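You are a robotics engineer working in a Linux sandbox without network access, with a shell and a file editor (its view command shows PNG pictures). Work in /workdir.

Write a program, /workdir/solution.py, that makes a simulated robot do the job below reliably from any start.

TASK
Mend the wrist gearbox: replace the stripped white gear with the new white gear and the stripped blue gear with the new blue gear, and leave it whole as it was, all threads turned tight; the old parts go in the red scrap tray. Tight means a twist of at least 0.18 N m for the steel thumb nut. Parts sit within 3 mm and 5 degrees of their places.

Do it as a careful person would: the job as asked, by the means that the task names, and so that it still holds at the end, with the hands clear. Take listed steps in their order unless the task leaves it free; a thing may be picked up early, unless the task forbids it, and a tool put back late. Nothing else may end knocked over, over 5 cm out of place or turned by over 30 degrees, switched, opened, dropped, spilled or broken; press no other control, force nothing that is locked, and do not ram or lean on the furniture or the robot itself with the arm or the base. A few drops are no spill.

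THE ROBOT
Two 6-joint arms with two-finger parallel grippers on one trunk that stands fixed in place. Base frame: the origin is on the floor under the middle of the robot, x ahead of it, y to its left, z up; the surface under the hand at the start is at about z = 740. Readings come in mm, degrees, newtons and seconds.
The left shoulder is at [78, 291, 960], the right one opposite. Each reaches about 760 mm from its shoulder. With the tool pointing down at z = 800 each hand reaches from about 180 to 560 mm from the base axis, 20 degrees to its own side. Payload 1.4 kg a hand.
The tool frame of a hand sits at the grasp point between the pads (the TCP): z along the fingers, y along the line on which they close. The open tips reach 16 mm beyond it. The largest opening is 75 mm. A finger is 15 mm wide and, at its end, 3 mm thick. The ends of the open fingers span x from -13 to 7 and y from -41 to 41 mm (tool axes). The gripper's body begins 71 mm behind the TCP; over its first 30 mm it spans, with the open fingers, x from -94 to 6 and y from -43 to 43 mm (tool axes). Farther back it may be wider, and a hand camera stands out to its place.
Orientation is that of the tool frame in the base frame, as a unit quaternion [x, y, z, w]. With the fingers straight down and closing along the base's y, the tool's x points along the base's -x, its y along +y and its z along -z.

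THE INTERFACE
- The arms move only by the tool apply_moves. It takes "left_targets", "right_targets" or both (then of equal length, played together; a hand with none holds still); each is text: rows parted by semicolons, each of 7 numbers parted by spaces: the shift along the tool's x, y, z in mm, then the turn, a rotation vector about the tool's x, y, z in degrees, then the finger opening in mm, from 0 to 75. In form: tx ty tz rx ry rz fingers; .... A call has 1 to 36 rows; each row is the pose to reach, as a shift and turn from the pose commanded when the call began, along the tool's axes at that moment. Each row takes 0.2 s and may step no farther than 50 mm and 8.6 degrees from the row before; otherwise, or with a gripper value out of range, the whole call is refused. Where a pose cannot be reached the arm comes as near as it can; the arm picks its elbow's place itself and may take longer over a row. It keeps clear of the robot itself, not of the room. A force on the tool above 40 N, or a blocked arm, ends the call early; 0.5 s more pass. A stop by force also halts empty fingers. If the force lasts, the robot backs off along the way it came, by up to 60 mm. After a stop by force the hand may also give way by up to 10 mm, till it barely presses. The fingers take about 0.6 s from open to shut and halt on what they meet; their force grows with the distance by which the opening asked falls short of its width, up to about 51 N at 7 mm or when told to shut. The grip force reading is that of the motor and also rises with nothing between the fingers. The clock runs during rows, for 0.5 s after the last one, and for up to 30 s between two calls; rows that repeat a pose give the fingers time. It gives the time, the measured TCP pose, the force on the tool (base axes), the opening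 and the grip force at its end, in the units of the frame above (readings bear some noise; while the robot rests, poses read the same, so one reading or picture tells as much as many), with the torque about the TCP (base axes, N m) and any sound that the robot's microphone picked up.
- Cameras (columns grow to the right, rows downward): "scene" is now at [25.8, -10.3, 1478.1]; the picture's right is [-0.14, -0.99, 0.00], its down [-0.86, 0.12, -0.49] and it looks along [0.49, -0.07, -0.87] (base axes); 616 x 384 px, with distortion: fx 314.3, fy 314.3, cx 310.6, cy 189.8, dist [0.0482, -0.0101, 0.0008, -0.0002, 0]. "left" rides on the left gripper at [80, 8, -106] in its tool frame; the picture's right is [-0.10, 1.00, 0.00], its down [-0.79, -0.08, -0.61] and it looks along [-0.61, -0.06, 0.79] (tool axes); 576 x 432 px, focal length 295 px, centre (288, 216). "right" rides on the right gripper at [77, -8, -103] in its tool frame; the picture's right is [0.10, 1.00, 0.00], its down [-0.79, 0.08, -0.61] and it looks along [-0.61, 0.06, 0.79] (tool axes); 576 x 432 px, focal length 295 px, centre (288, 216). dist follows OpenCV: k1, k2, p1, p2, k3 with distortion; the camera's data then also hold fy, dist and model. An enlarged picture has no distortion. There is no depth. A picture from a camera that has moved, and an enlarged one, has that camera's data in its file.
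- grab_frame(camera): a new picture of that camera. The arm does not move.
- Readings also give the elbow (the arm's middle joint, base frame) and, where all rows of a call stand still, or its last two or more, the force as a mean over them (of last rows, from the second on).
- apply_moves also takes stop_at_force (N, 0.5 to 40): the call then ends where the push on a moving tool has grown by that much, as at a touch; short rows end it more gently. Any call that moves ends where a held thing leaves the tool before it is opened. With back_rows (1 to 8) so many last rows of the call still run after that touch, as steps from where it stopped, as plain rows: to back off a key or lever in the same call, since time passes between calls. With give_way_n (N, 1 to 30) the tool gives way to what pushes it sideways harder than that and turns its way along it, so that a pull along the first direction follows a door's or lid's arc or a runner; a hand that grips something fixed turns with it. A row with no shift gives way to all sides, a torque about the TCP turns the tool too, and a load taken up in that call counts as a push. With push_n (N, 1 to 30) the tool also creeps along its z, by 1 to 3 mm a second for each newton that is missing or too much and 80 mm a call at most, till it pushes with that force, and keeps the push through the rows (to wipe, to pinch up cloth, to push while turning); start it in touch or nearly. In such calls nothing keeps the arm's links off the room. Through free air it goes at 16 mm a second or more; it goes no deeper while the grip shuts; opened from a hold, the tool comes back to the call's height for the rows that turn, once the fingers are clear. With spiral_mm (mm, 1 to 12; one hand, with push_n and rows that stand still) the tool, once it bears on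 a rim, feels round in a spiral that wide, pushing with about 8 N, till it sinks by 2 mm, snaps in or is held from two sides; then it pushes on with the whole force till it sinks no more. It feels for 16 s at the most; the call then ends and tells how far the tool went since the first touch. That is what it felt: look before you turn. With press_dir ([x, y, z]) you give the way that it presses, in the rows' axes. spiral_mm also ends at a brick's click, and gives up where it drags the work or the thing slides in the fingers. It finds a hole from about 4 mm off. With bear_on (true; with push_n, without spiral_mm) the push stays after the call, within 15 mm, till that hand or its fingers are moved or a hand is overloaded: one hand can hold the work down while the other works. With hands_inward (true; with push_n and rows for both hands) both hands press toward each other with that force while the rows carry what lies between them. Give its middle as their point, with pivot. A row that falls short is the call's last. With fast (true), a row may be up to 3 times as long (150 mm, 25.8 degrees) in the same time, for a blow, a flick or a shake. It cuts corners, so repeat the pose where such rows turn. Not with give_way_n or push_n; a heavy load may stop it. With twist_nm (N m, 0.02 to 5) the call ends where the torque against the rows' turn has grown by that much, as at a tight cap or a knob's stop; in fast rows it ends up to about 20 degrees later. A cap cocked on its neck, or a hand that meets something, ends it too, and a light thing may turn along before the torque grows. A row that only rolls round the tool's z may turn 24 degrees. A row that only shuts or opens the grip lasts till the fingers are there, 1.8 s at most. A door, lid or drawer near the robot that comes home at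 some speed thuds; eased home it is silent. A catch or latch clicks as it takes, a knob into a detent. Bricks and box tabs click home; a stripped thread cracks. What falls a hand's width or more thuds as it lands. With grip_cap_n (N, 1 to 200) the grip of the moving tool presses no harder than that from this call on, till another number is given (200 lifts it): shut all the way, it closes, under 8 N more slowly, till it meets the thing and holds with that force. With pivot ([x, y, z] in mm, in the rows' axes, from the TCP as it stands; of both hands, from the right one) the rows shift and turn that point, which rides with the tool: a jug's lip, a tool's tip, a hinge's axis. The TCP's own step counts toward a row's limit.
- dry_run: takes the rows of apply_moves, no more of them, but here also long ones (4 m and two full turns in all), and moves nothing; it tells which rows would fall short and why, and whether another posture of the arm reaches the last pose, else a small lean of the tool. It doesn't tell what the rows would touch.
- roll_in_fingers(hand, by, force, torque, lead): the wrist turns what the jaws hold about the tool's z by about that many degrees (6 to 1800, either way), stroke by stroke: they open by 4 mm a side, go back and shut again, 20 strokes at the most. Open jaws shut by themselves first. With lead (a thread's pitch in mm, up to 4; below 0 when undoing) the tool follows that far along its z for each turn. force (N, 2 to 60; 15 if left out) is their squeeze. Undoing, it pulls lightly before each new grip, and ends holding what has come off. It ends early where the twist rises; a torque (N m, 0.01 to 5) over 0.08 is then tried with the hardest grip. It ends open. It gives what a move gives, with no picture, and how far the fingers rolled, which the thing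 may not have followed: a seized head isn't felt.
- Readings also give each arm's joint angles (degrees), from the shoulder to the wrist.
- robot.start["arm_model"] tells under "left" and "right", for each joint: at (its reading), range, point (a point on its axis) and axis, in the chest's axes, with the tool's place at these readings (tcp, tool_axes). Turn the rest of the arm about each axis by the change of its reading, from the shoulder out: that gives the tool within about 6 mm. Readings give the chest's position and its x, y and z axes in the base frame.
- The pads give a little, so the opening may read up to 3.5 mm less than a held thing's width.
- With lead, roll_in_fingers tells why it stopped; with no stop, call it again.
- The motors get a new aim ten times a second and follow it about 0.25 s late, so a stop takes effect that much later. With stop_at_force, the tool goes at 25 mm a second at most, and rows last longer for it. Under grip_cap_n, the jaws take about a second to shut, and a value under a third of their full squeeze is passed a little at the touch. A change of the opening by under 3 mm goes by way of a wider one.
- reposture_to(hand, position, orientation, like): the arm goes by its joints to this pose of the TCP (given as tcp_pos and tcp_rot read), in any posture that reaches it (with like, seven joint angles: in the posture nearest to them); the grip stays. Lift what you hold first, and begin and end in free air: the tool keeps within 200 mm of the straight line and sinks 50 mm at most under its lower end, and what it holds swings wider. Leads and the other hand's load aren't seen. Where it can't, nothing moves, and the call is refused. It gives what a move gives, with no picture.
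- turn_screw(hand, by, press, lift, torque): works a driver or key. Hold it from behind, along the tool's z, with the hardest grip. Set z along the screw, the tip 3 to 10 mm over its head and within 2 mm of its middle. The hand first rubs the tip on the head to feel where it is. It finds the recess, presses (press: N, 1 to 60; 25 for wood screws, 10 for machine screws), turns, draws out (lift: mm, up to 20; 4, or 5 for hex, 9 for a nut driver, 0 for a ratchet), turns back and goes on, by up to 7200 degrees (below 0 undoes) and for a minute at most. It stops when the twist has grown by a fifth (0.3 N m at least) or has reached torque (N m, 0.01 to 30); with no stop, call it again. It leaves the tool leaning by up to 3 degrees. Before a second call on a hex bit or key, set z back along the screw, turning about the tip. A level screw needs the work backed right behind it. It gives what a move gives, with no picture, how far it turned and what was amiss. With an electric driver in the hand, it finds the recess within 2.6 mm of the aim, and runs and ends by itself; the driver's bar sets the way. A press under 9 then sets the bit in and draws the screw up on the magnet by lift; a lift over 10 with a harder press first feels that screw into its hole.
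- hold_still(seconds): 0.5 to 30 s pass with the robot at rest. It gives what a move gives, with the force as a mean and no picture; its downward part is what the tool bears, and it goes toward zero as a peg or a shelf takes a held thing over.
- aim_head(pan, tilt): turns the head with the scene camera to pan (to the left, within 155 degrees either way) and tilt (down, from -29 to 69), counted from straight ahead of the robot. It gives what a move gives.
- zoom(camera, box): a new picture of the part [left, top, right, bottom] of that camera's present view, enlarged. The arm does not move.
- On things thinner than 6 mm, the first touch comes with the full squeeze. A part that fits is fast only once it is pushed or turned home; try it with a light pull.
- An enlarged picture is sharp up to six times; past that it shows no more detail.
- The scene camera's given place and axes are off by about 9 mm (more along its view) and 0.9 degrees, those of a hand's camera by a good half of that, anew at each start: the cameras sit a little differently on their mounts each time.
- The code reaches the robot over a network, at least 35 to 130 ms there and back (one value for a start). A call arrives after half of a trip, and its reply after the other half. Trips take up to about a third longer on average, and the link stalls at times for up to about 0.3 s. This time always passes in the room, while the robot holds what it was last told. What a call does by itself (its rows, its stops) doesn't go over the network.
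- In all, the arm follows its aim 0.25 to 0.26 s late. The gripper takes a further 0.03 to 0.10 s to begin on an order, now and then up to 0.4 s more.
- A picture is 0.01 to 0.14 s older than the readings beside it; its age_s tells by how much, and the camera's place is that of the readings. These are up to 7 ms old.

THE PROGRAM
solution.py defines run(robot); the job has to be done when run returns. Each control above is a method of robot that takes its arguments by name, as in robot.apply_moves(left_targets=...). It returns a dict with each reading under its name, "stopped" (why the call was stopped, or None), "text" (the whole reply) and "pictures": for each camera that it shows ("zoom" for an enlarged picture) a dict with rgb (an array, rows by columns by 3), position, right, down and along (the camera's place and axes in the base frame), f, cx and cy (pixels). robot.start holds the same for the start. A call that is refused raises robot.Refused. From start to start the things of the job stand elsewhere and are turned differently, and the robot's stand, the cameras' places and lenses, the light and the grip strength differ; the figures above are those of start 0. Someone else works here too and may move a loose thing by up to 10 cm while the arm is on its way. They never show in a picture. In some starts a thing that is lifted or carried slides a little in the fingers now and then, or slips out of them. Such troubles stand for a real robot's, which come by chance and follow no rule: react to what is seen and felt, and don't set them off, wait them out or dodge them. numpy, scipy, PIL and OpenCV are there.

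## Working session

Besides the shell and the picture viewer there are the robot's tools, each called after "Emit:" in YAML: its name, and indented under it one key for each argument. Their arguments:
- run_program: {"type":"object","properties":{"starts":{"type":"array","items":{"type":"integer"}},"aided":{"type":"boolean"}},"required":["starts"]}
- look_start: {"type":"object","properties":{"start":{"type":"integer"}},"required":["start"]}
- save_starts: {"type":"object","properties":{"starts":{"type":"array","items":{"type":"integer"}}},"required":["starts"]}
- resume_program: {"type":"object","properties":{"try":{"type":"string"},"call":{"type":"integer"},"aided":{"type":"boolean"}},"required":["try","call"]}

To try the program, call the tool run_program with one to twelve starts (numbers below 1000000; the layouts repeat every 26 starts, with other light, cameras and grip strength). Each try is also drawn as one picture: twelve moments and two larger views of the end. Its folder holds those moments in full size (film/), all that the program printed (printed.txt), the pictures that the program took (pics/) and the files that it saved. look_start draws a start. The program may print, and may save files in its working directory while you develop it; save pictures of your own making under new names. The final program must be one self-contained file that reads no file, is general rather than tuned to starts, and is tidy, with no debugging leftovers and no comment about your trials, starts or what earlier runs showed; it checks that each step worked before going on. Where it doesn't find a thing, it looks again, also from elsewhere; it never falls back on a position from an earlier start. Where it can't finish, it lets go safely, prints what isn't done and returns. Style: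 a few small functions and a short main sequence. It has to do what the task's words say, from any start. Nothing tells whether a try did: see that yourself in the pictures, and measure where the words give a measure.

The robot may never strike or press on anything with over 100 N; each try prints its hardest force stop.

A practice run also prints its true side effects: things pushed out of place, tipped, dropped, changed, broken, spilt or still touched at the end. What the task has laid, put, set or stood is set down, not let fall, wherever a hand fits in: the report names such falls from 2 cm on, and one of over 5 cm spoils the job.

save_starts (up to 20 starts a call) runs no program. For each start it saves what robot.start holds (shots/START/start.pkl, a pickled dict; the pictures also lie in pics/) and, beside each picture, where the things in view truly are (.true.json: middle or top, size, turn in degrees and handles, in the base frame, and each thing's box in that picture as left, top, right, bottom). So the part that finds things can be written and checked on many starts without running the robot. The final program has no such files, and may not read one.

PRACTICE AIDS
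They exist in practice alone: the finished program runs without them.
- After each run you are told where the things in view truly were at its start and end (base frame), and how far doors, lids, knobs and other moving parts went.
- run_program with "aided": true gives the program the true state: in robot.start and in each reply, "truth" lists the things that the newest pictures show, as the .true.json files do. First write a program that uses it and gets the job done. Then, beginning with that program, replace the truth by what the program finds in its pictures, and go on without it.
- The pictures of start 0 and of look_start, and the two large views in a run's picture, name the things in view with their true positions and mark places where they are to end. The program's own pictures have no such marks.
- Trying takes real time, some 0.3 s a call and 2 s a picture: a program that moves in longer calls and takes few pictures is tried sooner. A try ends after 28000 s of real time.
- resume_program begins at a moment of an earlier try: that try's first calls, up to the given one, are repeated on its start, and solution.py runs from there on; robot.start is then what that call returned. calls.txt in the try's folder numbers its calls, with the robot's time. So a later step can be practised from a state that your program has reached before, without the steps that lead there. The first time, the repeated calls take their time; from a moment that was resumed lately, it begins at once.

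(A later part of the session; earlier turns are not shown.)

```bash
cd /workdir && sed -n 420,900p dev/mend.py
```

```text
        samples = (qmc.Halton(6, seed=0).random(64) - 0.5) * 3.4 * share @ np.linalg.cholesky(doubt).T
        starts = best_matches(views[0], [(outline, best[0] @ pose(x[:3], x[3:])) for x in samples],
                              apply(best[0], middle), min(150, 8 + 2.2 * share * spread))
        T = max((refine(views[:1], outline, T, guess, doubt, 3) for T in starts), key=second)[0]
        best = max(best, refine(views, outline, T, guess, doubt, 1.5), key=second)
        if not 0.25 < best[1] < 0.62:
            break
    return best


# ------------------------------------------------------------------ cameras

class Camera:
    """The head's camera, or that of a hand."""

    def __init__(self, robot, name, hand=None):
        self.robot, self.name, self.hand = robot, name, hand
        self.picture = robot.start['pictures'][name]

    def pose(self):
        if self.hand:
            return self.hand.camera_pose()
        return frame(self.picture['position'], [self.picture[axis] for axis in ('right', 'down', 'along')])

    def view(self, picture):
        return View(picture, self.pose(), self.hand.finger_hulls() if self.hand else ())

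    def wide(self):
        if self.hand:
            self.hand.settle()
        self.picture = self.robot.grab_frame(camera=self.name)['pictures'][self.name]
        return self.view(self.picture)

    def zoom(self, point, half_width):
        """A picture that reaches half_width mm to the left and right of point."""
        if self.hand:
            self.hand.settle()
        wide = View(self.picture, self.pose())
        depth = max(50, apply(inv(wide.camera), point)[2])
        half = np.clip(half_width / depth * wide.f / wide.size[0], 0.08, 0.49) * wide.size
        centre = wide.project(point).clip(half, wide.size - half)
        box = [int(edge) for edge in np.r_[centre - half, centre + half]]
        return self.view(self.robot.zoom(camera=self.name, box=box)['pictures']['zoom'])


class Survey:
    """Views of the bench, laid out as a map seen from above."""
    CELL = 2
    GRID = np.dstack(np.meshgrid(np.arange(240, 860, CELL), np.arange(-620, 620, CELL)))

    def __init__(self, views):
        self.views = views

    def map(self, height):
        points = np.dstack([self.GRID, np.full(self.GRID.shape[:2], TABLE + height)])
        image, known = np.zeros(points.shape, np.float32), np.zeros(points.shape[:2], np.uint8)
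        for view in self.views:
            uv = view.project(points)
            fresh = view.shows(uv) & (known == 0)
            image[fresh], known[fresh] = view.sample(uv)[fresh], 1
        return image, cv2.erode(known, np.ones((5, 5)))

    def read(self, layer, points):
        u, v = np.moveaxis(((points[..., :2] - self.GRID[0, 0]) / self.CELL).astype(int), -1, 0)
        return layer[v.clip(0, layer.shape[0] - 1), u.clip(0, layer.shape[1] - 1)]

    def peaks(self, layer, apart):
        """The cells of a layer's peaks, the highest first."""
        while layer.max() > 0:
            cell = np.unravel_index(layer.argmax(), layer.shape)
            yield cell
            layer = layer * (norm(self.GRID - self.GRID[cell], axis=2) > apart)

    def slope(self, image):
        smooth = cv2.GaussianBlur(np.log(image + 25), (0, 0), 0.7)
        return np.hypot(norm(cv2.Sobel(smooth, -1, 1, 0), axis=2), norm(cv2.Sobel(smooth, -1, 0, 1), axis=2))

    def covered(self, things, margin):
        """The cells of the table that things hide, and those within a margin of them."""
        floor = np.dstack([self.GRID, np.full(self.GRID.shape[:2], TABLE)]).reshape(-1, 3)
        hidden = np.any([thing.hides(floor, self.views[0].eye, thing.pose) for thing in things], axis=0)
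        return cv2.dilate(hidden.reshape(self.GRID.shape[:2]).astype(np.uint8), np.ones((margin + 1,) * 2))

    def spots(self, thing):
        """The poses at which the map looks most like the top of a thing, best first."""
        image, known = self.map(thing.height)
        maps = np.pad(edge_maps(image, known, 1), ((0, 0), (60, 60), (60, 60)))
        windows = np.lib.stride_tricks.sliding_window_view(maps, known.shape, (1, 2))
        tint = np.log(image + 25) - np.log(cv2.medianBlur(image.astype(np.uint8), 151) + 25.0)
        like = np.exp(-(norm(tint - thing.tint, axis=2) / (0.3 + 0.4 * norm(thing.tint))) ** 2)
        yaws, scores = range(-90, -89 if thing.round else 90, 3), []
        for yaw in yaws:
            top = moved(spin(yaw), thing.top)
            cells = np.round(top[:, :2] / self.CELL).astype(int) + 60
            bins = direction_bins(top[:, 4:2:-1] * [1, -1])
            inside = cv2.fillConvexPoly(np.zeros((121, 121)), cv2.convexHull(cells.astype(np.int32)), 1)
            scores.append(sum(windows[b, v, u] for b, (u, v) in zip(bins, cells)) / len(top)
                          * cv2.filter2D(like, -1, inside / inside.sum()))
        return [pose((*self.GRID[cell], TABLE), yaws[np.argmax([score[cell] for score in scores])] * UP)
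                for cell in islice(self.peaks(np.max(scores, axis=0), 1.5 * thing.size), 6)]

    def room(self, things):
        """Each cell's distance from what is neither bare table nor one of things; below 0 inside it."""
        image, known = self.map(0)
        bare = (self.slope(image) < 0.45) & known | self.covered(things, 16)
        _, labels, stats, _ = cv2.connectedComponentsWithStats(cv2.erode(bare, np.ones((13, 13))))
        table = cv2.dilate((labels == 1 + stats[1:, cv2.CC_STAT_AREA].argmax()).astype(np.uint8), np.ones((13, 13)))
        table = cv2.morphologyEx(table, cv2.MORPH_CLOSE, np.ones((7, 7)))
        outside, inside = (cv2.distanceTransform(mask, cv2.DIST_L2, 5) for mask in (table, 1 - table))
        return (outside - inside) * self.CELL

    def news(self, earlier, things, size):
        """Points in line with what has turned up since an earlier survey, but for things; the plainest first."""
        (image, known), (before, known_before) = self.map(0), earlier.map(0)
        change = cv2.GaussianBlur(np.log(image + 25) - np.log(before + 25), (0, 0), 1)
        change = norm(change - np.median(change[known > 0], axis=0), axis=2) - 0.3 * self.slope(before)
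        fresh = (change > 0.1) & known & known_before & ~self.covered(things, 4)
        edges = cv2.GaussianBlur(fresh * (self.slope(image) - 0.2).clip(0, 0.6), (0, 0), 0.6 * size / self.CELL)
        return [np.r_[self.GRID[cell], TABLE] for cell in islice(self.peaks(edges - 0.01, 2 * size), 8)]


# ------------------------------------------------------------------ arms

# One finger, shut, in the tool frame: corners of its pad, then of its back.
FINGER = np.array([[5.7, 0, 16], [-5.2, 0.05, 16.1], [-19.6, 0.15, -0.1], [-45, 2, -29], [-70, 0, -62],
                   [5.9, 3.05, 15], [6, 7.67, -11], [6.2, 16.6, -32.7], [6, 34, -62]])
# The gripper's body, and the camera on its stalk.
BODY = np.array([[x, y, z] for x in (-94, -44, 6) for y in (-45, 0, 45) for z in (-71, -130)]
                + [[x, 0, -106] for x in (25, 45, 65)]
                + [[88 + x, y, -112 + z] for x, z in ((-14, 0), (0, 14), (14, 0)) for y in (-18, 18)], float)


def fingers(opening, rows):
    """Points or outline rows of a shut finger, as those of both fingers at an opening."""
    rows = rows + np.eye(rows.shape[1])[1] * opening / 2
    return rows, rows * np.resize([1, -1, 1], rows.shape[1])


def berth(tool):
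    """How far the gripper's body keeps from things. Leaning backward, it hangs low where no camera sees."""
    return 4 if tilt_of(tool) > 0 else 25


def headroom(tool, opening):
    """How far the tool can sink before it meets the plane z = 0."""
    ends = apply(tool, np.vstack(fingers(opening, FINGER)))
    return min(apply(tool, BODY)[:, 2].min() - berth(tool), ends[:, 2].min())


class Chain:
    """An arm's kinematics."""
    JOINTS = [0, 1, 3, 4, 5, 6]

    def __init__(self, model, chest):
        self.rest, self.limits = np.array(model['at'])[self.JOINTS], np.array(model['range'])[self.JOINTS]
        self.points = np.array(model['point'])[self.JOINTS] + chest
        self.axes = unit(np.array(model['axis'])[self.JOINTS])
        self.tool = frame(np.add(model['tcp'], chest), model['tool_axes'])

    def forward(self, angles):
        """The tool's pose, and how it moves per degree of each joint."""
        T, axes, points = np.eye(4), [], []
        turns = Rotation.from_rotvec(self.axes * (angles - self.rest)[:, None], degrees=True).as_matrix()
        for axis, point, turn in zip(self.axes, self.points, turns):
            axes.append(T[:3, :3] @ axis)
            points.append(apply(T, point))
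            T[:3] = T[:3] @ np.block([[turn, (point - turn @ point)[:, None]], [np.eye(4)[3]]])
        T = T @ self.tool
        return T, np.c_[np.radians(np.cross(axes, T[:3, 3] - points)), axes].T

    def solve(self, target, angles, margin=0):
        """Joint angles for a pose, kept margin from their limits, and whether they reach it."""
        scale = np.array([1, 1, 1, 3.5, 3.5, 3.5])
        for _ in range(30):
            T, J = self.forward(angles)
            error, J = gap(target, T) * scale, J * scale[:, None]
            if norm(error) < 0.3:
                return angles, True
            angles = angles + np.linalg.solve(J.T @ J + (0.002 + 0.0005 * error @ error) * np.eye(6), J.T @ error)
            angles = angles.clip(self.limits[:, 0] + margin, self.limits[:, 1] - margin)
        return angles, False


class Hand:
    """One arm. Poses given to it and by it are true ones, not those that its motors read."""
    # The spread of what the readings miss: joint offsets, the frame's offset, the
    # camera's turn on its mount, sag under load, and the joints' play.
    ERRORS = np.array([0.7, 1, 1, 2, 2, 2.5, 15, 15, 8, 0.3, 0.3, 1, 0.4, 0.4, 0.4,
                       0.5, 0.5, 0.5, 0.13, 0.05, 0.05, 0.1, 0.12, 0.15])

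    def __init__(self, robot, name, side):
        self.robot, self.name, self.side, self.reply = robot, name, side, robot.start
        self.chain = Chain(robot.start['arm_model'][name], robot.start['chest position'])
        self.camera = Camera(robot, name, self)
        self.mount = frame((79.5, 7.6 * side, -105.3), [[-0.0965 * side, 0.9953, 0],
                           [-0.787, -0.0765 * side, -0.612], [-0.609, -0.059 * side, 0.791]])
        self.errors, self.doubt = np.zeros(len(self.ERRORS)), np.diag(self.ERRORS ** 2)
        self.command, self.in_step, self.opening = self.read_pose(), False, 75
        self.last_look, self.parked, self.still = self.angles(), False, True
        self.part, self.grasp = None, None      # what it holds, and its pose in that part's frame

    def get(self, reading):
        return np.array(self.reply[f'{self.name}_{reading}'])

    def angles(self):
        return self.get('joint angles')[Chain.JOINTS]

    def read_pose(self):
        return pose(self.get('tcp_pos'), Rotation.from_quat(self.get('tcp_rot')).as_rotvec(degrees=True))

    def effect(self, angles):
        """How far each of the errors moves the tool."""
        T, J = self.chain.forward(angles)
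        rigid = np.eye(6)
        rigid[:3, 3:] = np.radians(np.cross(np.eye(3), T[:3, 3] - (450, 0, TABLE + 60))).T
        return np.hstack([J, rigid, np.zeros((6, 3)), J[:, 1:4] * -J[2, 1:4] / 5.2, J])

    def pose(self, errors=None):
        offset = self.effect(self.angles()) @ (self.errors if errors is None else errors)
        return nudge(self.read_pose(), offset[:3], offset[3:])

    def camera_pose(self, errors=None):
        errors = self.errors if errors is None else errors
        return self.pose(errors) @ self.mount @ pose(turn=errors[12:15])

    def finger_hulls(self):
        pieces = FINGER[[0, 1, 2, 5, 6]] + [0, 0, 1], FINGER[[2, 3, 4, 6, 7, 8]]
        pieces = [np.vstack([piece + [0, y, 0] for y in (-0.7, 1)]) for piece in pieces]
        hulls = [hull for piece in pieces for hull in fingers(self.get('opening'), piece)]
        return [apply(self.pose(), hull) for hull in hulls + [BODY[BODY[:, 0] < 10]]]

    def solve(self, target):
        """The command that brings the tool to a pose, and the joint angles near it."""
        command, angles = target, self.chain.rest
        for _ in range(2):
            angles, _ = self.chain.solve(command, angles)
            offset = -self.effect(angles) @ self.errors
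            command = nudge(target, offset[:3], offset[3:])
        return command, angles

    def strain(self, target):
        """How much too straight the elbow is at a pose to feel well; infinite if it is out of reach."""
        angles, reached = self.chain.solve(*self.solve(target), margin=5)
        return max(0, 55 - angles[2]) if reached and angles[2] > 22 else np.inf

    def reaches(self, target):
        return self.strain(target) < np.inf

    def easiest(self, options):
        """Of pairs of a cost and a pose, the best that the arm can work at and rise from."""
        best = np.inf, None
        for cost, tool in sorted(options, key=first):
            if cost < best[0] and self.reaches(nudge(tool, (TRAVEL - tool[2, 3]) * UP)):
                best = min(best, (cost + self.strain(tool), tool), key=first)
        return best

    def update(self, reply):
        """Take in new readings, and follow the held part."""
        self.reply, part = reply, self.part
        if part and self.get('opening') < 3:
            self.part = None
            part.lose()
            raise Mishap(f'the {part.name} slipped out of the fingers')
        if part:
            part.pose = self.pose() @ inv(self.grasp)

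    def settle(self):
        """Come to rest for a picture, which is a little older than the readings."""
        for _ in range(4):
            if not self.still:
                before = self.read_pose()
                self.update(self.robot.hold_still(seconds=0.5))
                self.still = norm(gap(self.read_pose(), before)) < 2

    def play(self, commands, openings, **options):
        """Run through commands. Returns whether one of the stops asked for has ended it."""
        rows = [' '.join(f'{value:.2f}' for value in (*twist(inv(self.command) @ command), min(opening, 75)))
                for command, opening in zip(commands, openings)]
        self.reply = self.robot.apply_moves(**{f'{self.name}_targets': ';'.join(rows)}, **options)
        self.command, self.opening, self.parked, self.still = commands[-1], openings[-1], False, False
        stopped = self.reply['stopped']
        if stopped or 'out of reach' in self.reply['text']:
            self.command, self.in_step = self.read_pose(), False
        self.update(self.reply)
        if stopped and not options:
            raise Mishap(f'the {self.name} arm was stopped: {stopped}')
        return bool(stopped)

    def glide(self, command, opening=None, step=30, rest=0, **options):
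        way = gap(command, self.command)
        n = int(np.ceil(max(1, norm(way[:3]) / step, norm(way[3:]) / 8)))
        n = min(n, 36 - rest)
        commands = [nudge(self.command, *np.split(way * min(1, k / n), 2)) for k in range(1, n + rest + 1)]
        return self.play(commands, [self.opening if opening is None else opening] * len(commands), **options)

    def move(self, target, **options):
        return self.glide(self.solve(target)[0], **options)

    def feel(self, target, beyond=0):
        """Go down to a pose, or a little beyond, till the tool touches; how high over it that is.

        The joints' friction can pass for a light touch, so an early one is tried again harder.
        """
        for force in (8, 12, 17):
            stopped = self.move(nudge(target, -beyond * UP), step=4, stop_at_force=force)
            height = gap(self.pose(), target)[2]
            if not stopped or height < 2:
                break
        return height

    def rise(self, height, **options):
        return self.glide(nudge(self.command, height * UP), **options)

    def grip(self, opening):
        self.glide(self.command, opening)

    def turn(self, point, angle, **options):
        """Turn about the upright through a point."""
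        pivot = apply(self.command @ inv(self.pose()), point)
        whole = [pose(pivot, a * UP) @ pose(-pivot) @ self.command
                 for a in np.linspace(0, angle, 2 + int(abs(angle) / 7))[1:]]
        return self.play(whole + whole[-1:], [self.opening] * (len(whole) + 1), **options)

    def resync(self):
        """After a stop it is not known exactly what is commanded; command the present pose afresh."""
        if not self.in_step:
            self.command, self.in_step, self.still = self.read_pose(), True, False
            self.update(self.robot.reposture_to(
                hand=self.name, position=self.get('tcp_pos').tolist(), orientation=self.get('tcp_rot').tolist(),
                like=self.get('joint angles').tolist()))

    def travel(self, target, opening=None):
        """Go up (and inward, at the end of the arm's reach), across, and down to a target."""
        if self.opening == 0 and self.get('opening') > 3 and not self.part:     # a mishap has left it shut on something
            self.grip(self.get('opening') + 13)
        for inward in (0, 25, 25):
            ends = apply(self.pose(), 16 * UP)
            if ends[2] < TRAVEL - 10:
                way = (TRAVEL - ends[2]) * UP + inward * unit((self.chain.points[0] - ends) * [1, 1, 0])
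                self.glide(nudge(self.command, way))
            self.resync()
        drop = max(0, TRAVEL - apply(target, 16 * UP)[2])
        over = nudge(target, drop * UP)
        if abs(self.solve(over)[1] - self.angles())[-1] > 130:      # the wrist may have to go the long way round
            halfway = nudge(self.pose(), *np.split(gap(over, self.pose()) / 2, 2))
            self.move(min(halfway, nudge(halfway, 0 * UP, 180 * UP), key=lambda T: abs(self.solve(T)[1][-1])), step=40)
        if drop > 10:
            self.move(over, opening=opening, step=40)
            self.resync()
        self.move(target, opening=opening, rest=1)

    def park(self):
        """Stand aside, out of the other arm's way and out of the head's view."""
        if not self.parked:
            self.travel(aim((240, 470 * self.side, TRAVEL + 45), 15 * self.side, 22))
            self.parked = True

    def find_mount(self):
        """Find where the camera sits, from the outline of the fingers."""
        outline = np.vstack([line(FINGER[a], FINGER[b], 1.5) for a, b in ((0, 1), (1, 2), (2, 3), (5, 6), (6, 7))]
                            + [line(FINGER[0] + [0, 0.2, 0], FINGER[0] + [0, 1, 0], 0.2)])
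        view = self.camera.zoom(self.pose()[:3, 3], 50)
        view.clear[3:-3, 3:-3] = 1
        tool, score, _ = fit([view], np.vstack(fingers(self.get('opening'), outline)), self.pose(),
                             [9, 9, 9, 0.4, 0.4, 0.4])
        if score < 0.6:
            raise Mishap(f'the {self.name} camera does not make out its fingers')
        self.mount = inv(tool) @ self.pose() @ self.mount

    def correct(self, views, outline, place):
        """Update the errors (a Kalman step) from views of an outline that is known to be at place."""
        keep = np.r_[np.ones(18), np.exp(-np.abs(self.angles() - self.last_look) / 0.3 - 0.3)]
        self.errors, self.last_look = self.errors * keep, self.angles()
        self.doubt = self.doubt * np.outer(keep, keep) + np.diag(self.ERRORS ** 2 * (1 - keep ** 2))
        H = np.transpose([twist(inv(place) @ views[0].camera @ inv(self.camera_pose(self.errors + 0.1 * e)) @ place)
                          for e in np.eye(len(self.errors))]) / 0.1
        expected = H @ self.doubt @ H.T + np.diag([0.2, 0.2, 0.2, 0.06, 0.06, 0.06]) ** 2
        seen, score, noise = fit(views, outline, place, 2 * expected)
        if score < 0.5:
            self.doubt = self.doubt + np.diag(0.3 * self.ERRORS) ** 2
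            raise Mishap(f'the {self.name} camera does not make out the gearbox')
        gain = self.doubt @ H.T @ inv(expected + 4 * noise)
        self.errors = self.errors + gain @ twist(inv(place) @ seen)
        self.doubt = self.doubt - gain @ H @ self.doubt


# ------------------------------------------------------------------ the bench

class Bench:
    """What is known of the things, and how to see and reach them."""

    def __init__(self, robot):
        self.robot, self.head = robot, Camera(robot, 'scene')
        self.hands = [Hand(robot, 'left', 1), Hand(robot, 'right', -1)]
        self.box, self.tray, self.bar = casing(), scrap_tray(), bearing_bar()
        self.nuts = [thumb_nut('left thumb nut', 88), thumb_nut('right thumb nut', -88)]
        self.brass = gear('brass gear', (-31.5, 59), 12, 8, 9.5)
        self.old_blue = gear('stripped blue gear', (0, 50), 6.6, 17, 18.5)
        self.old_white = gear('stripped white gear', (31.5, 41), 6.6, 17, 23)
        self.new_blue = gear('new blue gear', (0, 50), 6.6, 17, 18.5, tint=(-0.9, -0.45, 0.1))
        self.new_white = gear('new white gear', (31.5, 41), 6.6, 17, 23, tint=(0.23, 0.27, 0.33))
        self.new_blue.where = self.new_white.where = 'table'
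        self.parts = [*self.nuts, self.bar, self.brass, self.old_blue, self.old_white, self.new_white, self.new_blue]
        self.survey = self.room = None
        self.failed = []        # poses of the tool at which a part could not be taken

    def known(self, but=None):
        return [thing for thing in (self.box, self.tray, *self.parts) if thing.pose is not None and thing is not but]

    def outline(self, thing, place, eye):
        """What an eye sees of a thing at place, in the thing's frame. The gearbox includes its parts."""
        shapes = [(thing, place)]
        if thing is self.box:
            shapes += [(part, place @ (part.seat if part.pose is None else inv(thing.pose) @ part.pose))
                       for part in self.parts if part.where == 'gearbox']
        rows = [moved(T, shape.outline(apply(inv(T), eye))) for shape, T in shapes]
        rows = np.vstack([edges if shape is thing or not shape.round else
                          edges[norm(edges[:, :2] - T[:2, 3], axis=1) < 20] for (shape, T), edges in zip(shapes, rows)])
        for shape, T in {**{other: other.pose for other in self.known()}, **dict(shapes)}.items():
            rows = rows[~shape.hides(rows[:, :3], eye, T)]
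        return moved(inv(place), rows)

    def match(self, view, thing, guess, doubt):
        """A thing's pose in a view, near a guess, and how well it fits there."""
        outline = self.outline(thing, guess, view.eye)
        if view.trace(moved(guess, outline))[0].sum() < 25:
            return guess, 0
        return fit([view], outline, guess, doubt)[:2]

    def see(self, camera, thing, guess, doubt):
        """The same from a close look. The bar half fits anywhere along its length, so that is searched too."""
        view = camera.zoom(apply(guess, thing.height / 2 * UP), 1.3 * thing.size + 2.5 * doubt[0] + 15)
        seen, score = self.match(view, thing, guess, doubt)
        if thing is self.bar and 0.3 < score < 0.75:
            wider = np.maximum(doubt, [0, 9, 0, 0, 0, 0])
            others = [self.match(view, thing, seen @ pose((0, y, 0)), wider) for y in range(-110, 111, 20)]
            return max((seen, score), *others, key=lambda fitted: fitted[1] + 0.05 * (fitted[0] is seen))
        return seen, score

    def overlook(self, pan=0):
        """Survey the bench with the head, with the arms out of the way."""
        for hand in self.hands:
            hand.park()
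        self.robot.aim_head(pan=pan, tilt=55)
        self.head.wide()
        return Survey([self.head.zoom(np.array([490, y, TABLE]), 400) for y in (-290, 270)])

    def vantages(self):
        """Cameras with a survey of the bench: the head's, then those of the hands."""
        for pan in (0, 15):
            yield self.head, self.overlook(pan)
        for hand in self.hands:
            for point, yaw in (((420, 330), -60), ((330, 150), 10)):
                hand.travel(aim((point[0], point[1] * hand.side, TRAVEL + 40), yaw * hand.side, 10))
                yield hand.camera, Survey([hand.camera.wide()])
            hand.park()

    def shift(self, thing, place):
        """Record a thing's pose, with that of the parts in it."""
        for part in self.parts:
            if thing is {'gearbox': self.box, 'tray': self.tray}.get(part.where):
                part.pose = place @ (part.seat if thing.pose is None else inv(thing.pose) @ part.pose)
        thing.pose = place

    def spot(self, camera, survey, thing):
        """Look closely at the likely spots in a survey; whether the thing is at one of them."""
        eye = camera.pose()[:3, 3]
        for guess in survey.spots(thing):
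            if thing.round and any(norm(gap(other.pose, guess)[:3]) < 20 for other in self.known(but=thing)):
                continue
            guess = guess if guess[0, 0] > 0 else guess @ spin(180)
            place, score = self.see(camera, thing, guess, [3, 3, 8, 1, 1, 3.6 if thing.round else 1.5])
            if score > 0.48:
                origin = eye + (place[:3, 3] - eye) * (TABLE - eye[2]) / (place[2, 3] - eye[2])
                self.shift(thing, pose(origin, heading(place[:3, 0]) * UP))
                return True
        return False

    def find(self, *missing):
        """Search the bench for things that stand on it."""
        for looks, (camera, survey) in enumerate(self.vantages()):
```

```bash
cd /workdir && sed -n 900,1290p dev/mend.py
```

```text
        for looks, (camera, survey) in enumerate(self.vantages()):
            missing = [thing for thing in missing if not self.spot(camera, survey, thing)]
            if not missing:
                self.survey = self.overlook() if looks else survey
                held = [hand.part for hand in self.hands]
                self.room = self.survey.room([thing for thing in self.known() if thing not in held])
                return
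        raise Stuck('cannot find the ' + ' or the '.join(thing.name for thing in missing))

    def landings(self, part, T, eye):
        """Where a part seen at T can lie on that line of sight: on the first thing in the way, on the table."""
        points, ray = part.hull(T)[::3], unit(T[:3, 3] - eye)
        far = (TABLE - points[:, 2].min()) / ray[2]
        met = (d for d in np.arange(far - 150, far - 15, 4)
               if any(other.distance(points + d * ray).min() < 1 for other in self.known(but=part)))
        return [nudge(T, d * ray) for d in (*islice(met, 1), far)]

    def fit_lying(self, view, part, T):
        """From a rough pose of a fallen part: how much of the view it explains, its score and its pose."""
        for turn in (7, 3):
            ray, doubt = unit(apply(inv(T), view.eye)), np.diag(np.square(part.doubt(2.0, turn)))
            doubt[:3, :3] += 12 ** 2 * np.outer(ray, ray)
            outline = self.outline(part, T, view.eye)
            if view.trace(moved(T, outline))[0].sum() < 0.25 * len(part.hull(T)):
                return -np.inf, 0, T
            T, score, _ = fit([view], outline, T, doubt)
            if score < 0.3:
                break
        if any(norm(gap(other.pose, T)[:3]) < 15 for other in self.known(but=part)):
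            return -np.inf, 0, T
        if tipped(T) > 20 or self.survey.read(self.room, T[:3, 3]) < 0:     # what was there before is not the part
            score -= max(0, refine(self.survey.views, outline, T, T, np.eye(6) * 0.1, 1.5)[1] - 0.25)
        landing = min(self.landings(part, T, view.eye), key=lambda place: norm(gap(place, T)))
        score, T = (score, landing) if norm(gap(landing, T)) < 20 else (score - 0.15, T)
        return (score - 0.4) * len(outline), score, T

    def look_round(self, camera, part, point, reach):
        """The best fit of a part within reach pixels of a point, be it seen from above, its side or below."""
        view = camera.zoom(point, max(140, part.size * (1 + reach / 60)))
        unexplained, aspects = deepcopy(view), {}
        unexplained.mask([other.hull(other.pose) for other in self.known(but=part) if other.round])
        for turn in part.attitudes():
            T = pose(point) @ turn
            eye = apply(inv(T), view.eye)
            rows = part.outline(eye)
            aspect = np.digitize(unit(eye)[2], (-0.35, 0.35)), *(T[:3, 2] @ view.camera[:3, :2] > 0)
            aspects.setdefault(aspect, []).append((rows[~part.hides(rows[:, :3], eye, np.eye(4))], T))
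        rough = [T for trials in aspects.values()
                 for T in best_matches(unexplained, trials, point, reach, 0.08)[:1 if part.round else 4]]
        return max((self.fit_lying(view, part, place) for T in rough for place in self.landings(part, T, view.eye)),
                   key=first, default=(-np.inf, 0, None))

    def look_places(self, part, survey):
        """Cameras, points and reaches to look for a lost part: where something is new, and where it was lost.

        The head looks first; then the hands do, also behind the gearbox.
        """
        news = survey.news(self.survey, [other for other in self.parts if other.pose is not None], part.size)
        places = [(point + 20 * unit(self.head.pose()[:3, 3] - point), 45 + part.size / 2) for point in news]
        places.append((np.r_[part.lost_at[:2], TABLE + 15], 90))
        for point, reach in places:
            yield self.head, point, reach
        behind = [(apply(self.box.pose, (60, y, 10)), 90) for y in (-70, 0, 70)]
        for side, (point, reach) in product((1, -1), places + behind):
            hand = max(self.hands, key=lambda hand: side * hand.side * point[1])
            yaw = heading(point - hand.chain.points[0])
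            tools = [aim(apply(pose((*point[:2], TRAVEL), yaw * UP), (-2.5 * tilt - 20, 0, 0)), yaw, tilt)
                     for tilt in (5, 15, 25, 35)]
            for tool in islice(filter(hand.reaches, tools), 1):
                self.use(hand)
                hand.travel(tool, opening=75)
                yield hand.camera, point, reach

    def on_its_pin(self, part):
        """Whether the head sees a part in its place in the gearbox; a nut may be anywhere along its thread."""
        for height in (THREAD, THREAD / 2, 0) if part in self.nuts else (0,):
            seat = self.box.pose @ part.seat @ pose(height * UP)
            seen, score = self.see(self.head, part, seat, part.doubt(2, 1.5))
            ray = unit(gap(seat, self.head.pose())[:3])
            if score > 0.42 and lean(seen) < 4 and norm(np.cross(gap(seen, seat)[:3], ray)) < 2.5:
                part.pose, part.where = seat, 'gearbox'
                return True
        return False

    def hunt(self, part):
        """Find a part that has fallen or been moved, however it lies. A fit out of all reach may be false."""
        survey = self.overlook()
        if self.on_its_pin(part):
            return
        for camera, point, reach in self.look_places(part, survey):
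            found = self.look_round(camera, part, point, reach)
            if found[1] > 0.4:
                centre = part.hull(found[2]).mean(0)
                found = max(found, self.look_round(camera, part, centre, 15), key=first)
            if found[1] > 0.53:
                self.note(part, found[2])
                if part.where == 'tray' or self.plan_pick(part, None)[1] is not None:
                    return
                part.pose = None
        raise Stuck(f'cannot find the {part.name} within reach')

    def note(self, part, seen):
        """Record where a part is seen: standing on the table, in the tray, or loose."""
        part.pose, part.where = seen, 'loose'
        if self.tray.pose is not None and (abs(apply(inv(self.tray.pose), seen[:3, 3])) < (45, 65, 40)).all():
            part.where = 'tray'
        elif tipped(seen) < 6 and seen[2, 3] < TABLE + 8:
            part.pose, part.where = pose((*seen[:2, 3], TABLE), heading(seen[:3, 0]) * UP), 'table'

    def orient(self, hand, point):
        """Correct a hand's idea of its pose by a look at the gearbox near a point."""
        views = [hand.camera.wide(), hand.camera.zoom((point + apply(self.box.pose, 60 * UP)) / 2, 85)]
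        hand.correct(views, self.outline(self.box, self.box.pose, views[0].eye), self.box.pose)

    def use(self, hand):
        for other in self.hands:
            if other is not hand:
                other.park()

    def awkwardness(self, hand, part, place, tool, least=1):
        """The cost of working with the tool so on a part at place; infinite without the least room to spare."""
        ribs = np.vstack([line(FINGER[i], FINGER[i + 1], 8)[:, :3] for i in (1, 2, 3, 5, 6, 7)])
        points = apply(tool, np.vstack([BODY, *fingers(part.opening, np.vstack([FINGER, ribs]))]))
        others = self.known(but=part)
        clutter = self.survey.read(self.room, points) + 0.3 * (points[:, 2] - TABLE)
        room = np.min([other.distance(points) for other in others] + [clutter], axis=0)
        room[:len(BODY)] = np.minimum(room[:len(BODY)] - berth(tool) - 1, points[:len(BODY), 2] - TABLE)
        if room.min() < least:
            return np.inf
        eye, top = apply(tool, hand.mount[:3, 3]) + 45 * UP, apply(place, part.top[::4, :3])
        hidden = np.any([other.hides(top, eye, other.pose) for other in others], axis=0).mean()
        facing = wrap(heading(-tool[:3, 0]) - 0.7 * heading(place[:3, 3] - hand.chain.points[0]))
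        tight = (20 - room[:len(BODY)].min()).clip(0) + 2 * (10 - room.min()).clip(0)
        tried = sum(max(0, 1 - norm(gap(tool, failed)) / 40) for failed in self.failed)
        return 0.15 * abs(facing) + tight + 40 * hidden + 150 * tried

    def stance(self, hand, part, place, grasp):
        """The best pose of the tool for a grasp on a part at place, after its cost."""
        radial, options = heading(place[:3, 3] - hand.chain.points[0]), []
        ahead = radial - heading(-(place @ grasp)[:3, 0])
        for angle in ahead + np.arange(-90, 91, 15) if part.round else (0,):
            tool = place @ spin(angle) @ grasp
            options.append((self.awkwardness(hand, part, place, tool), tool))
        return hand.easiest(options)

    def pick_plans(self, part, goal):
        """Costs, hands and poses to take a part by its neck, if possible such that it also reaches the goal."""
        plans, part.width = [], part.neck[1]
        for hand, yaw in product(self.hands, (0,) if part.round else (-90, 90)):
            for tilt in (22, 28, 34, 40, 46, 52, 57, 61, 63):
                grasp = part.grasp(yaw, tilt)
                cost = tilt + 6 * hand.parked
                if all(cost < plan[0] for plan in plans):
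                    pick, tool = self.stance(hand, part, part.pose, grasp)
                    if tool is not None and goal is not None:
                        cost += min(self.stance(hand, part, goal, grasp)[0] + 4 * max(0, tilt - 30), 80)
                    plans.append((cost + pick, hand, tool))
        return plans

    def righting_plans(self, part):
        """Costs, hands, poses and widths to take a fallen part by its rim, so that it can be turned most upright."""
        holds, part.width = [], part.rim[1]
        for yaw, tilt in product(range(0, 360, 15), range(-180, 180, 6)):
            tool = part.pose @ aim(part.rim[0] * UP, yaw, tilt) @ pose(3 * UP)
            tool = nudge(tool, max(0, TABLE + 1.5 - headroom(tool, part.opening)) * UP)
            sunk = apply(inv(tool), apply(part.pose, part.rim[0] * UP))[2]
            if tool[2, 2] < -0.5 and abs(tool[2, 1]) < 0.45 and sunk < 17:
                holds.append((abs(tilt - np.clip(tilt, -45, 48)) + 40 * abs(tool[2, 1]) + 0.2 * lean(tool), tool))
        for hand in self.hands:
            cost, tool = hand.easiest([(cost + self.awkwardness(hand, part, part.pose, tool, least=4), tool)
                                       for cost, tool in holds])
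            yield cost, hand, tool, part.width

    def pinch_plans(self, part):
        """The same to pinch it anyhow from above: a last resort, to get it out into the open."""
        hull = part.hull(part.pose)
        middle = (hull.min(0) + hull.max(0)) / 2
        for hand, yaw in product(self.hands, range(0, 360, 15)):
            tools = [aim(middle - 3 * UP, yaw, tilt) for tilt in (0, 22, 45)]
            part.width = np.ptp(hull @ tools[0][:3, 1]) - 1
            cost, tool = hand.easiest([(2 * self.awkwardness(hand, part, part.pose, tool), tool) for tool in tools])
            yield 120 + cost, hand, tool, part.width

    def plan_pick(self, part, goal):
        """The hand and the pose to take a part with; no pose where there is none."""
        hand = tool = None
        if tipped(part.pose) < 35:
            _, hand, tool = min(self.pick_plans(part, goal), key=first)
        if tool is None and part.round and part.where != 'gearbox':
            _, hand, tool, part.width = min(*self.righting_plans(part), *self.pinch_plans(part), key=first)
            part.where = 'loose'
        return hand, tool

    def way_out(self, part):
        """The sideways shift after which a part can be lifted past its neighbours."""
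        column = np.vstack([apply(part.pose, part.top[::3, :3]) + height * UP for height in (8, 30, 60)])
        shifts = [apply(spin(angle), (length, 0, 0)) for length in (0, 8, 16, 24) for angle in range(0, 360, 30)]
        return max(shifts, key=lambda shift: min(7, *(other.distance(column + shift).min() for other in
                                                      self.known(but=part))) - 0.05 * norm(shift))

    def free_places(self, part):
        """Places on the bare table for a part, the handiest first."""
        box = self.box.pose
        handy = apply(box, (-110, 0, 0)) * [1, 0.5, 1]
        points = np.array([(x, y, TABLE) for x in range(310, 450, 15) for y in range(-360, 361, 20)])
        for point in points[np.argsort(norm(points - handy, axis=1))]:
            place = nudge(box, point - box[:3, 3])
            rim = apply(place, part.top[::3, :3] * [1, 1, 0])
            if min(self.survey.read(self.room, rim).min(), *(t.distance(rim).min() for t in self.known(but=part))) > 30:
                yield place

    def goal(self, part, where):
        """The pose that a part is to have in the gearbox or in the tray; None for the table."""
        if where == 'gearbox':
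            return self.box.pose @ part.seat @ pose(THREAD * (part in self.nuts) * UP)
        if where == 'tray':
            inside = [other for other in self.parts if other.where == 'tray' and other is not part]
            slots = [self.tray.pose @ pose((0, y, 4)) for y in ((-30, 30, -44, 44) if inside else (-30, 30))]
            return max(slots, key=lambda slot: min([min(56, norm(gap(slot, other.pose)[:2])) for other in inside],
                                                   default=-abs(slot[1, 3])))
        return None


# ------------------------------------------------------------------ handling

def prepare(bench):
    """Find the things, and let each hand learn its errors in front of the gearbox."""
    bench.find(bench.box, bench.tray, bench.new_white, bench.new_blue)
    middle = apply(bench.box.pose, 60 * UP)
    for hand in sorted(bench.hands, key=lambda hand: hand.side * middle[1]):
        bench.use(hand)
        radial, looks = heading(middle - hand.chain.points[0]), 0
        for yaw, back in ((radial / 2, 80), (radial + 35, 50), (radial - 35, 50), (radial, 110), (0, 50), (0, 90)):
            tools = [aim(apply(pose(middle, yaw * UP), (-back, 0, 85)), yaw, tilt) for tilt in (22, 30, 38, 46)]
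            try:
                hand.travel(next(filter(hand.reaches, tools), tools[-1]), opening=50)
                if not looks:
                    hand.find_mount()
                bench.orient(hand, middle)
                looks += 1
            except Mishap as mishap:
                print(mishap)
            if looks == 3:
                break
        else:
            raise Stuck(f'the {hand.name} hand cannot find its bearings')


def askew(grasp):
    """Whether the fingers close on a part other than square to its axis."""
    return abs(grasp[2, 1]) > 0.2


def take(hand, part, may_turn=False):
    """Shut the fingers on a part and check that they have it."""
    hand.grip(0)
    if not (4 if may_turn else part.width - 3) <= hand.get('opening') <= part.width + 3:
        hand.grip(part.opening)
        raise Mishap(f'the fingers missed the {part.name}')


def draw_off(bench, hand, part):
    """Lift a part off its pin."""
    top = max(bench.box.pose[2, 3] + part.entry, part.pose[2, 3] + 5)
    for _ in range(4):
        if not hand.rise(top + 8 - part.pose[2, 3], step=5, stop_at_force=20):
            return
    release(hand, 'loose')
    part.lose()
    raise Mishap(f'the {part.name} does not come off')


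def sight(bench, hand, part):
    """Correct the pose of a part that is outside the gearbox by a look from the hand over it."""
    doubt = [9, 9, 4, *part.doubt(0, 1.5)[3:]] if part.where == 'table' else part.doubt(7, 4)
    seen, score = bench.see(hand.camera, part, part.pose, doubt)
    if score < 0.45:
        part.lose()
        raise Mishap(f'the {part.name} is not where it was')
    change = twist(inv(part.pose) @ seen)
    seen = seen @ spin(-change[5] * part.round)
    part.pose = pose(seen[:3, 3], heading(seen[:3, 0]) * UP) if part.where == 'table' else seen
    if norm(change[:3]) > 25:
        raise Mishap(f'the {part.name} has been moved')


def pick(bench, part, where):
    """Take a part from where it is, with a hand that suits where it is to go."""
    hand, tool = bench.plan_pick(part, bench.goal(part, where))
    if tool is None:
        part.lose()
        raise Mishap(f'no hand can take the {part.name}')
    bench.use(hand)
    grasp = inv(part.pose) @ tool
    if part.where == 'gearbox':
        hand.travel(nudge(tool, (TABLE + 135 - tool[2, 3]) * UP), opening=part.opening)
        bench.orient(hand, part.pose[:3, 3])
    else:
        hand.travel(nudge(tool, 45 * UP), opening=part.opening + 10)
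        sight(bench, hand, part)
        hand.move(nudge(part.pose @ grasp, 30 * UP), opening=part.opening)
    try:
        if hand.feel(part.pose @ grasp) > 5:
            raise Mishap(f'the fingers do not get down to the {part.name}')
        take(hand, part, may_turn=askew(grasp))
    except Mishap:
        bench.failed.append(tool)
        part.lose()
        raise
    hand.part, hand.grasp = part, inv(part.pose) @ hand.pose()
    source, part.where = part.where, 'hand' if part.where in ('table', 'gearbox') else 'loose'
    if source == 'table':
        hand.glide(nudge(hand.command, bench.way_out(part) + 2 * UP), step=8, stop_at_force=20)
    else:
        draw_off(bench, hand, part)
    return hand


def check_grasp(bench, hand):
    """See how the part sits in the fingers, where it may have slid or swung; whether it is made out."""
    part = hand.part
    for swing, doubt in [(0, 2)] + [(swing, 5) for swing in (0, 20, -20, 40, -40, 60, -60)]:
        guess = hand.pose() @ pose(12 * UP, (0, swing, 0)) @ pose(-12 * UP) @ inv(hand.grasp)
        seen, score = bench.see(hand.camera, part, guess, part.doubt(doubt, doubt))
        if score > 0.42:
            swung = lean(inv(part.pose) @ seen) > 6
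            hand.grasp, part.pose = inv(seen) @ hand.pose(), seen
            if swung:
                raise Mishap(f'the {part.name} has swung in the fingers')
            return True
    return False


def release(hand, where):
    part, hand.part = hand.part, None
    part.where = where
    hand.grip(part.opening)
    hand.rise(45, step=15, rest=1)


def ease_onto_flank(hand):
    """Let a part swing down onto its side in a light grip, lest it tumble on when it is let go."""
    try:
        hand.rise(-5, step=1, grip_cap_n=3)
        hand.grip(hand.part.opening)
    finally:
        hand.glide(hand.command, grip_cap_n=200)


def set_down(bench, hand, place):
    """Stand the held part at place, by touch, and check that it stands there."""
    part = hand.part
    hand.travel(nudge(place @ hand.grasp, 45 * UP))
    check_grasp(bench, hand)
    if hand.feel(place @ hand.grasp, beyond=15) > 18:
        raise Mishap(f'the {part.name} does not come to stand')
    if tipped(place) > 110:
        ease_onto_flank(hand)
    release(hand, 'loose')
    seen, score = bench.see(hand.camera, part, part.pose, part.doubt(3, 1.5 if tipped(place) < 5 else 5))
    if score > 0.45:
        bench.note(part, seen)
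    else:
        part.lose()


def resting_holds(hand):
    """The tool's poses over a place for the held part there, after the angles by which that is tipped.

    It is upright, or tipped so little that it drops onto its foot, or else on its flank, halfway to upright.
    One that is held askew stays as it is.
    """
    part, grasp = hand.part, hand.grasp
    turns = [np.sign(tilt_of(grasp)) * tip * grasp[:3, 1] for tip in (*range(0, 65, 5), part.flank)]
    for turn in [twist(part.pose)[3:]] if askew(grasp) else turns:
        T = nudge(pose(turn=turn), -part.hull(pose(turn=turn))[:, 2].min() * UP)
        if headroom(T @ grasp, part.width) > (2 if turn.any() and not askew(grasp) else -6):
            yield tipped(T), T @ grasp


def lay_aside(bench, hand):
    """Set the held part down on a free piece of table. A place where that fails is not tried again."""
    part = hand.part
    holds = list(islice(resting_holds(hand), 5 if part.where == 'loose' else 2))
    for rank, place in enumerate(bench.free_places(part)):
        for tip, hold in holds:
            allowance = 20 + rank / 2 + 20 * (part.where == 'loose') - 5 * min(15, tip - holds[0][0])
            cost, tool = bench.stance(hand, part, place, hold) if allowance > 0 else (np.inf, None)
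            if cost < allowance:
                try:
                    return set_down(bench, hand, tool @ inv(hand.grasp))
```

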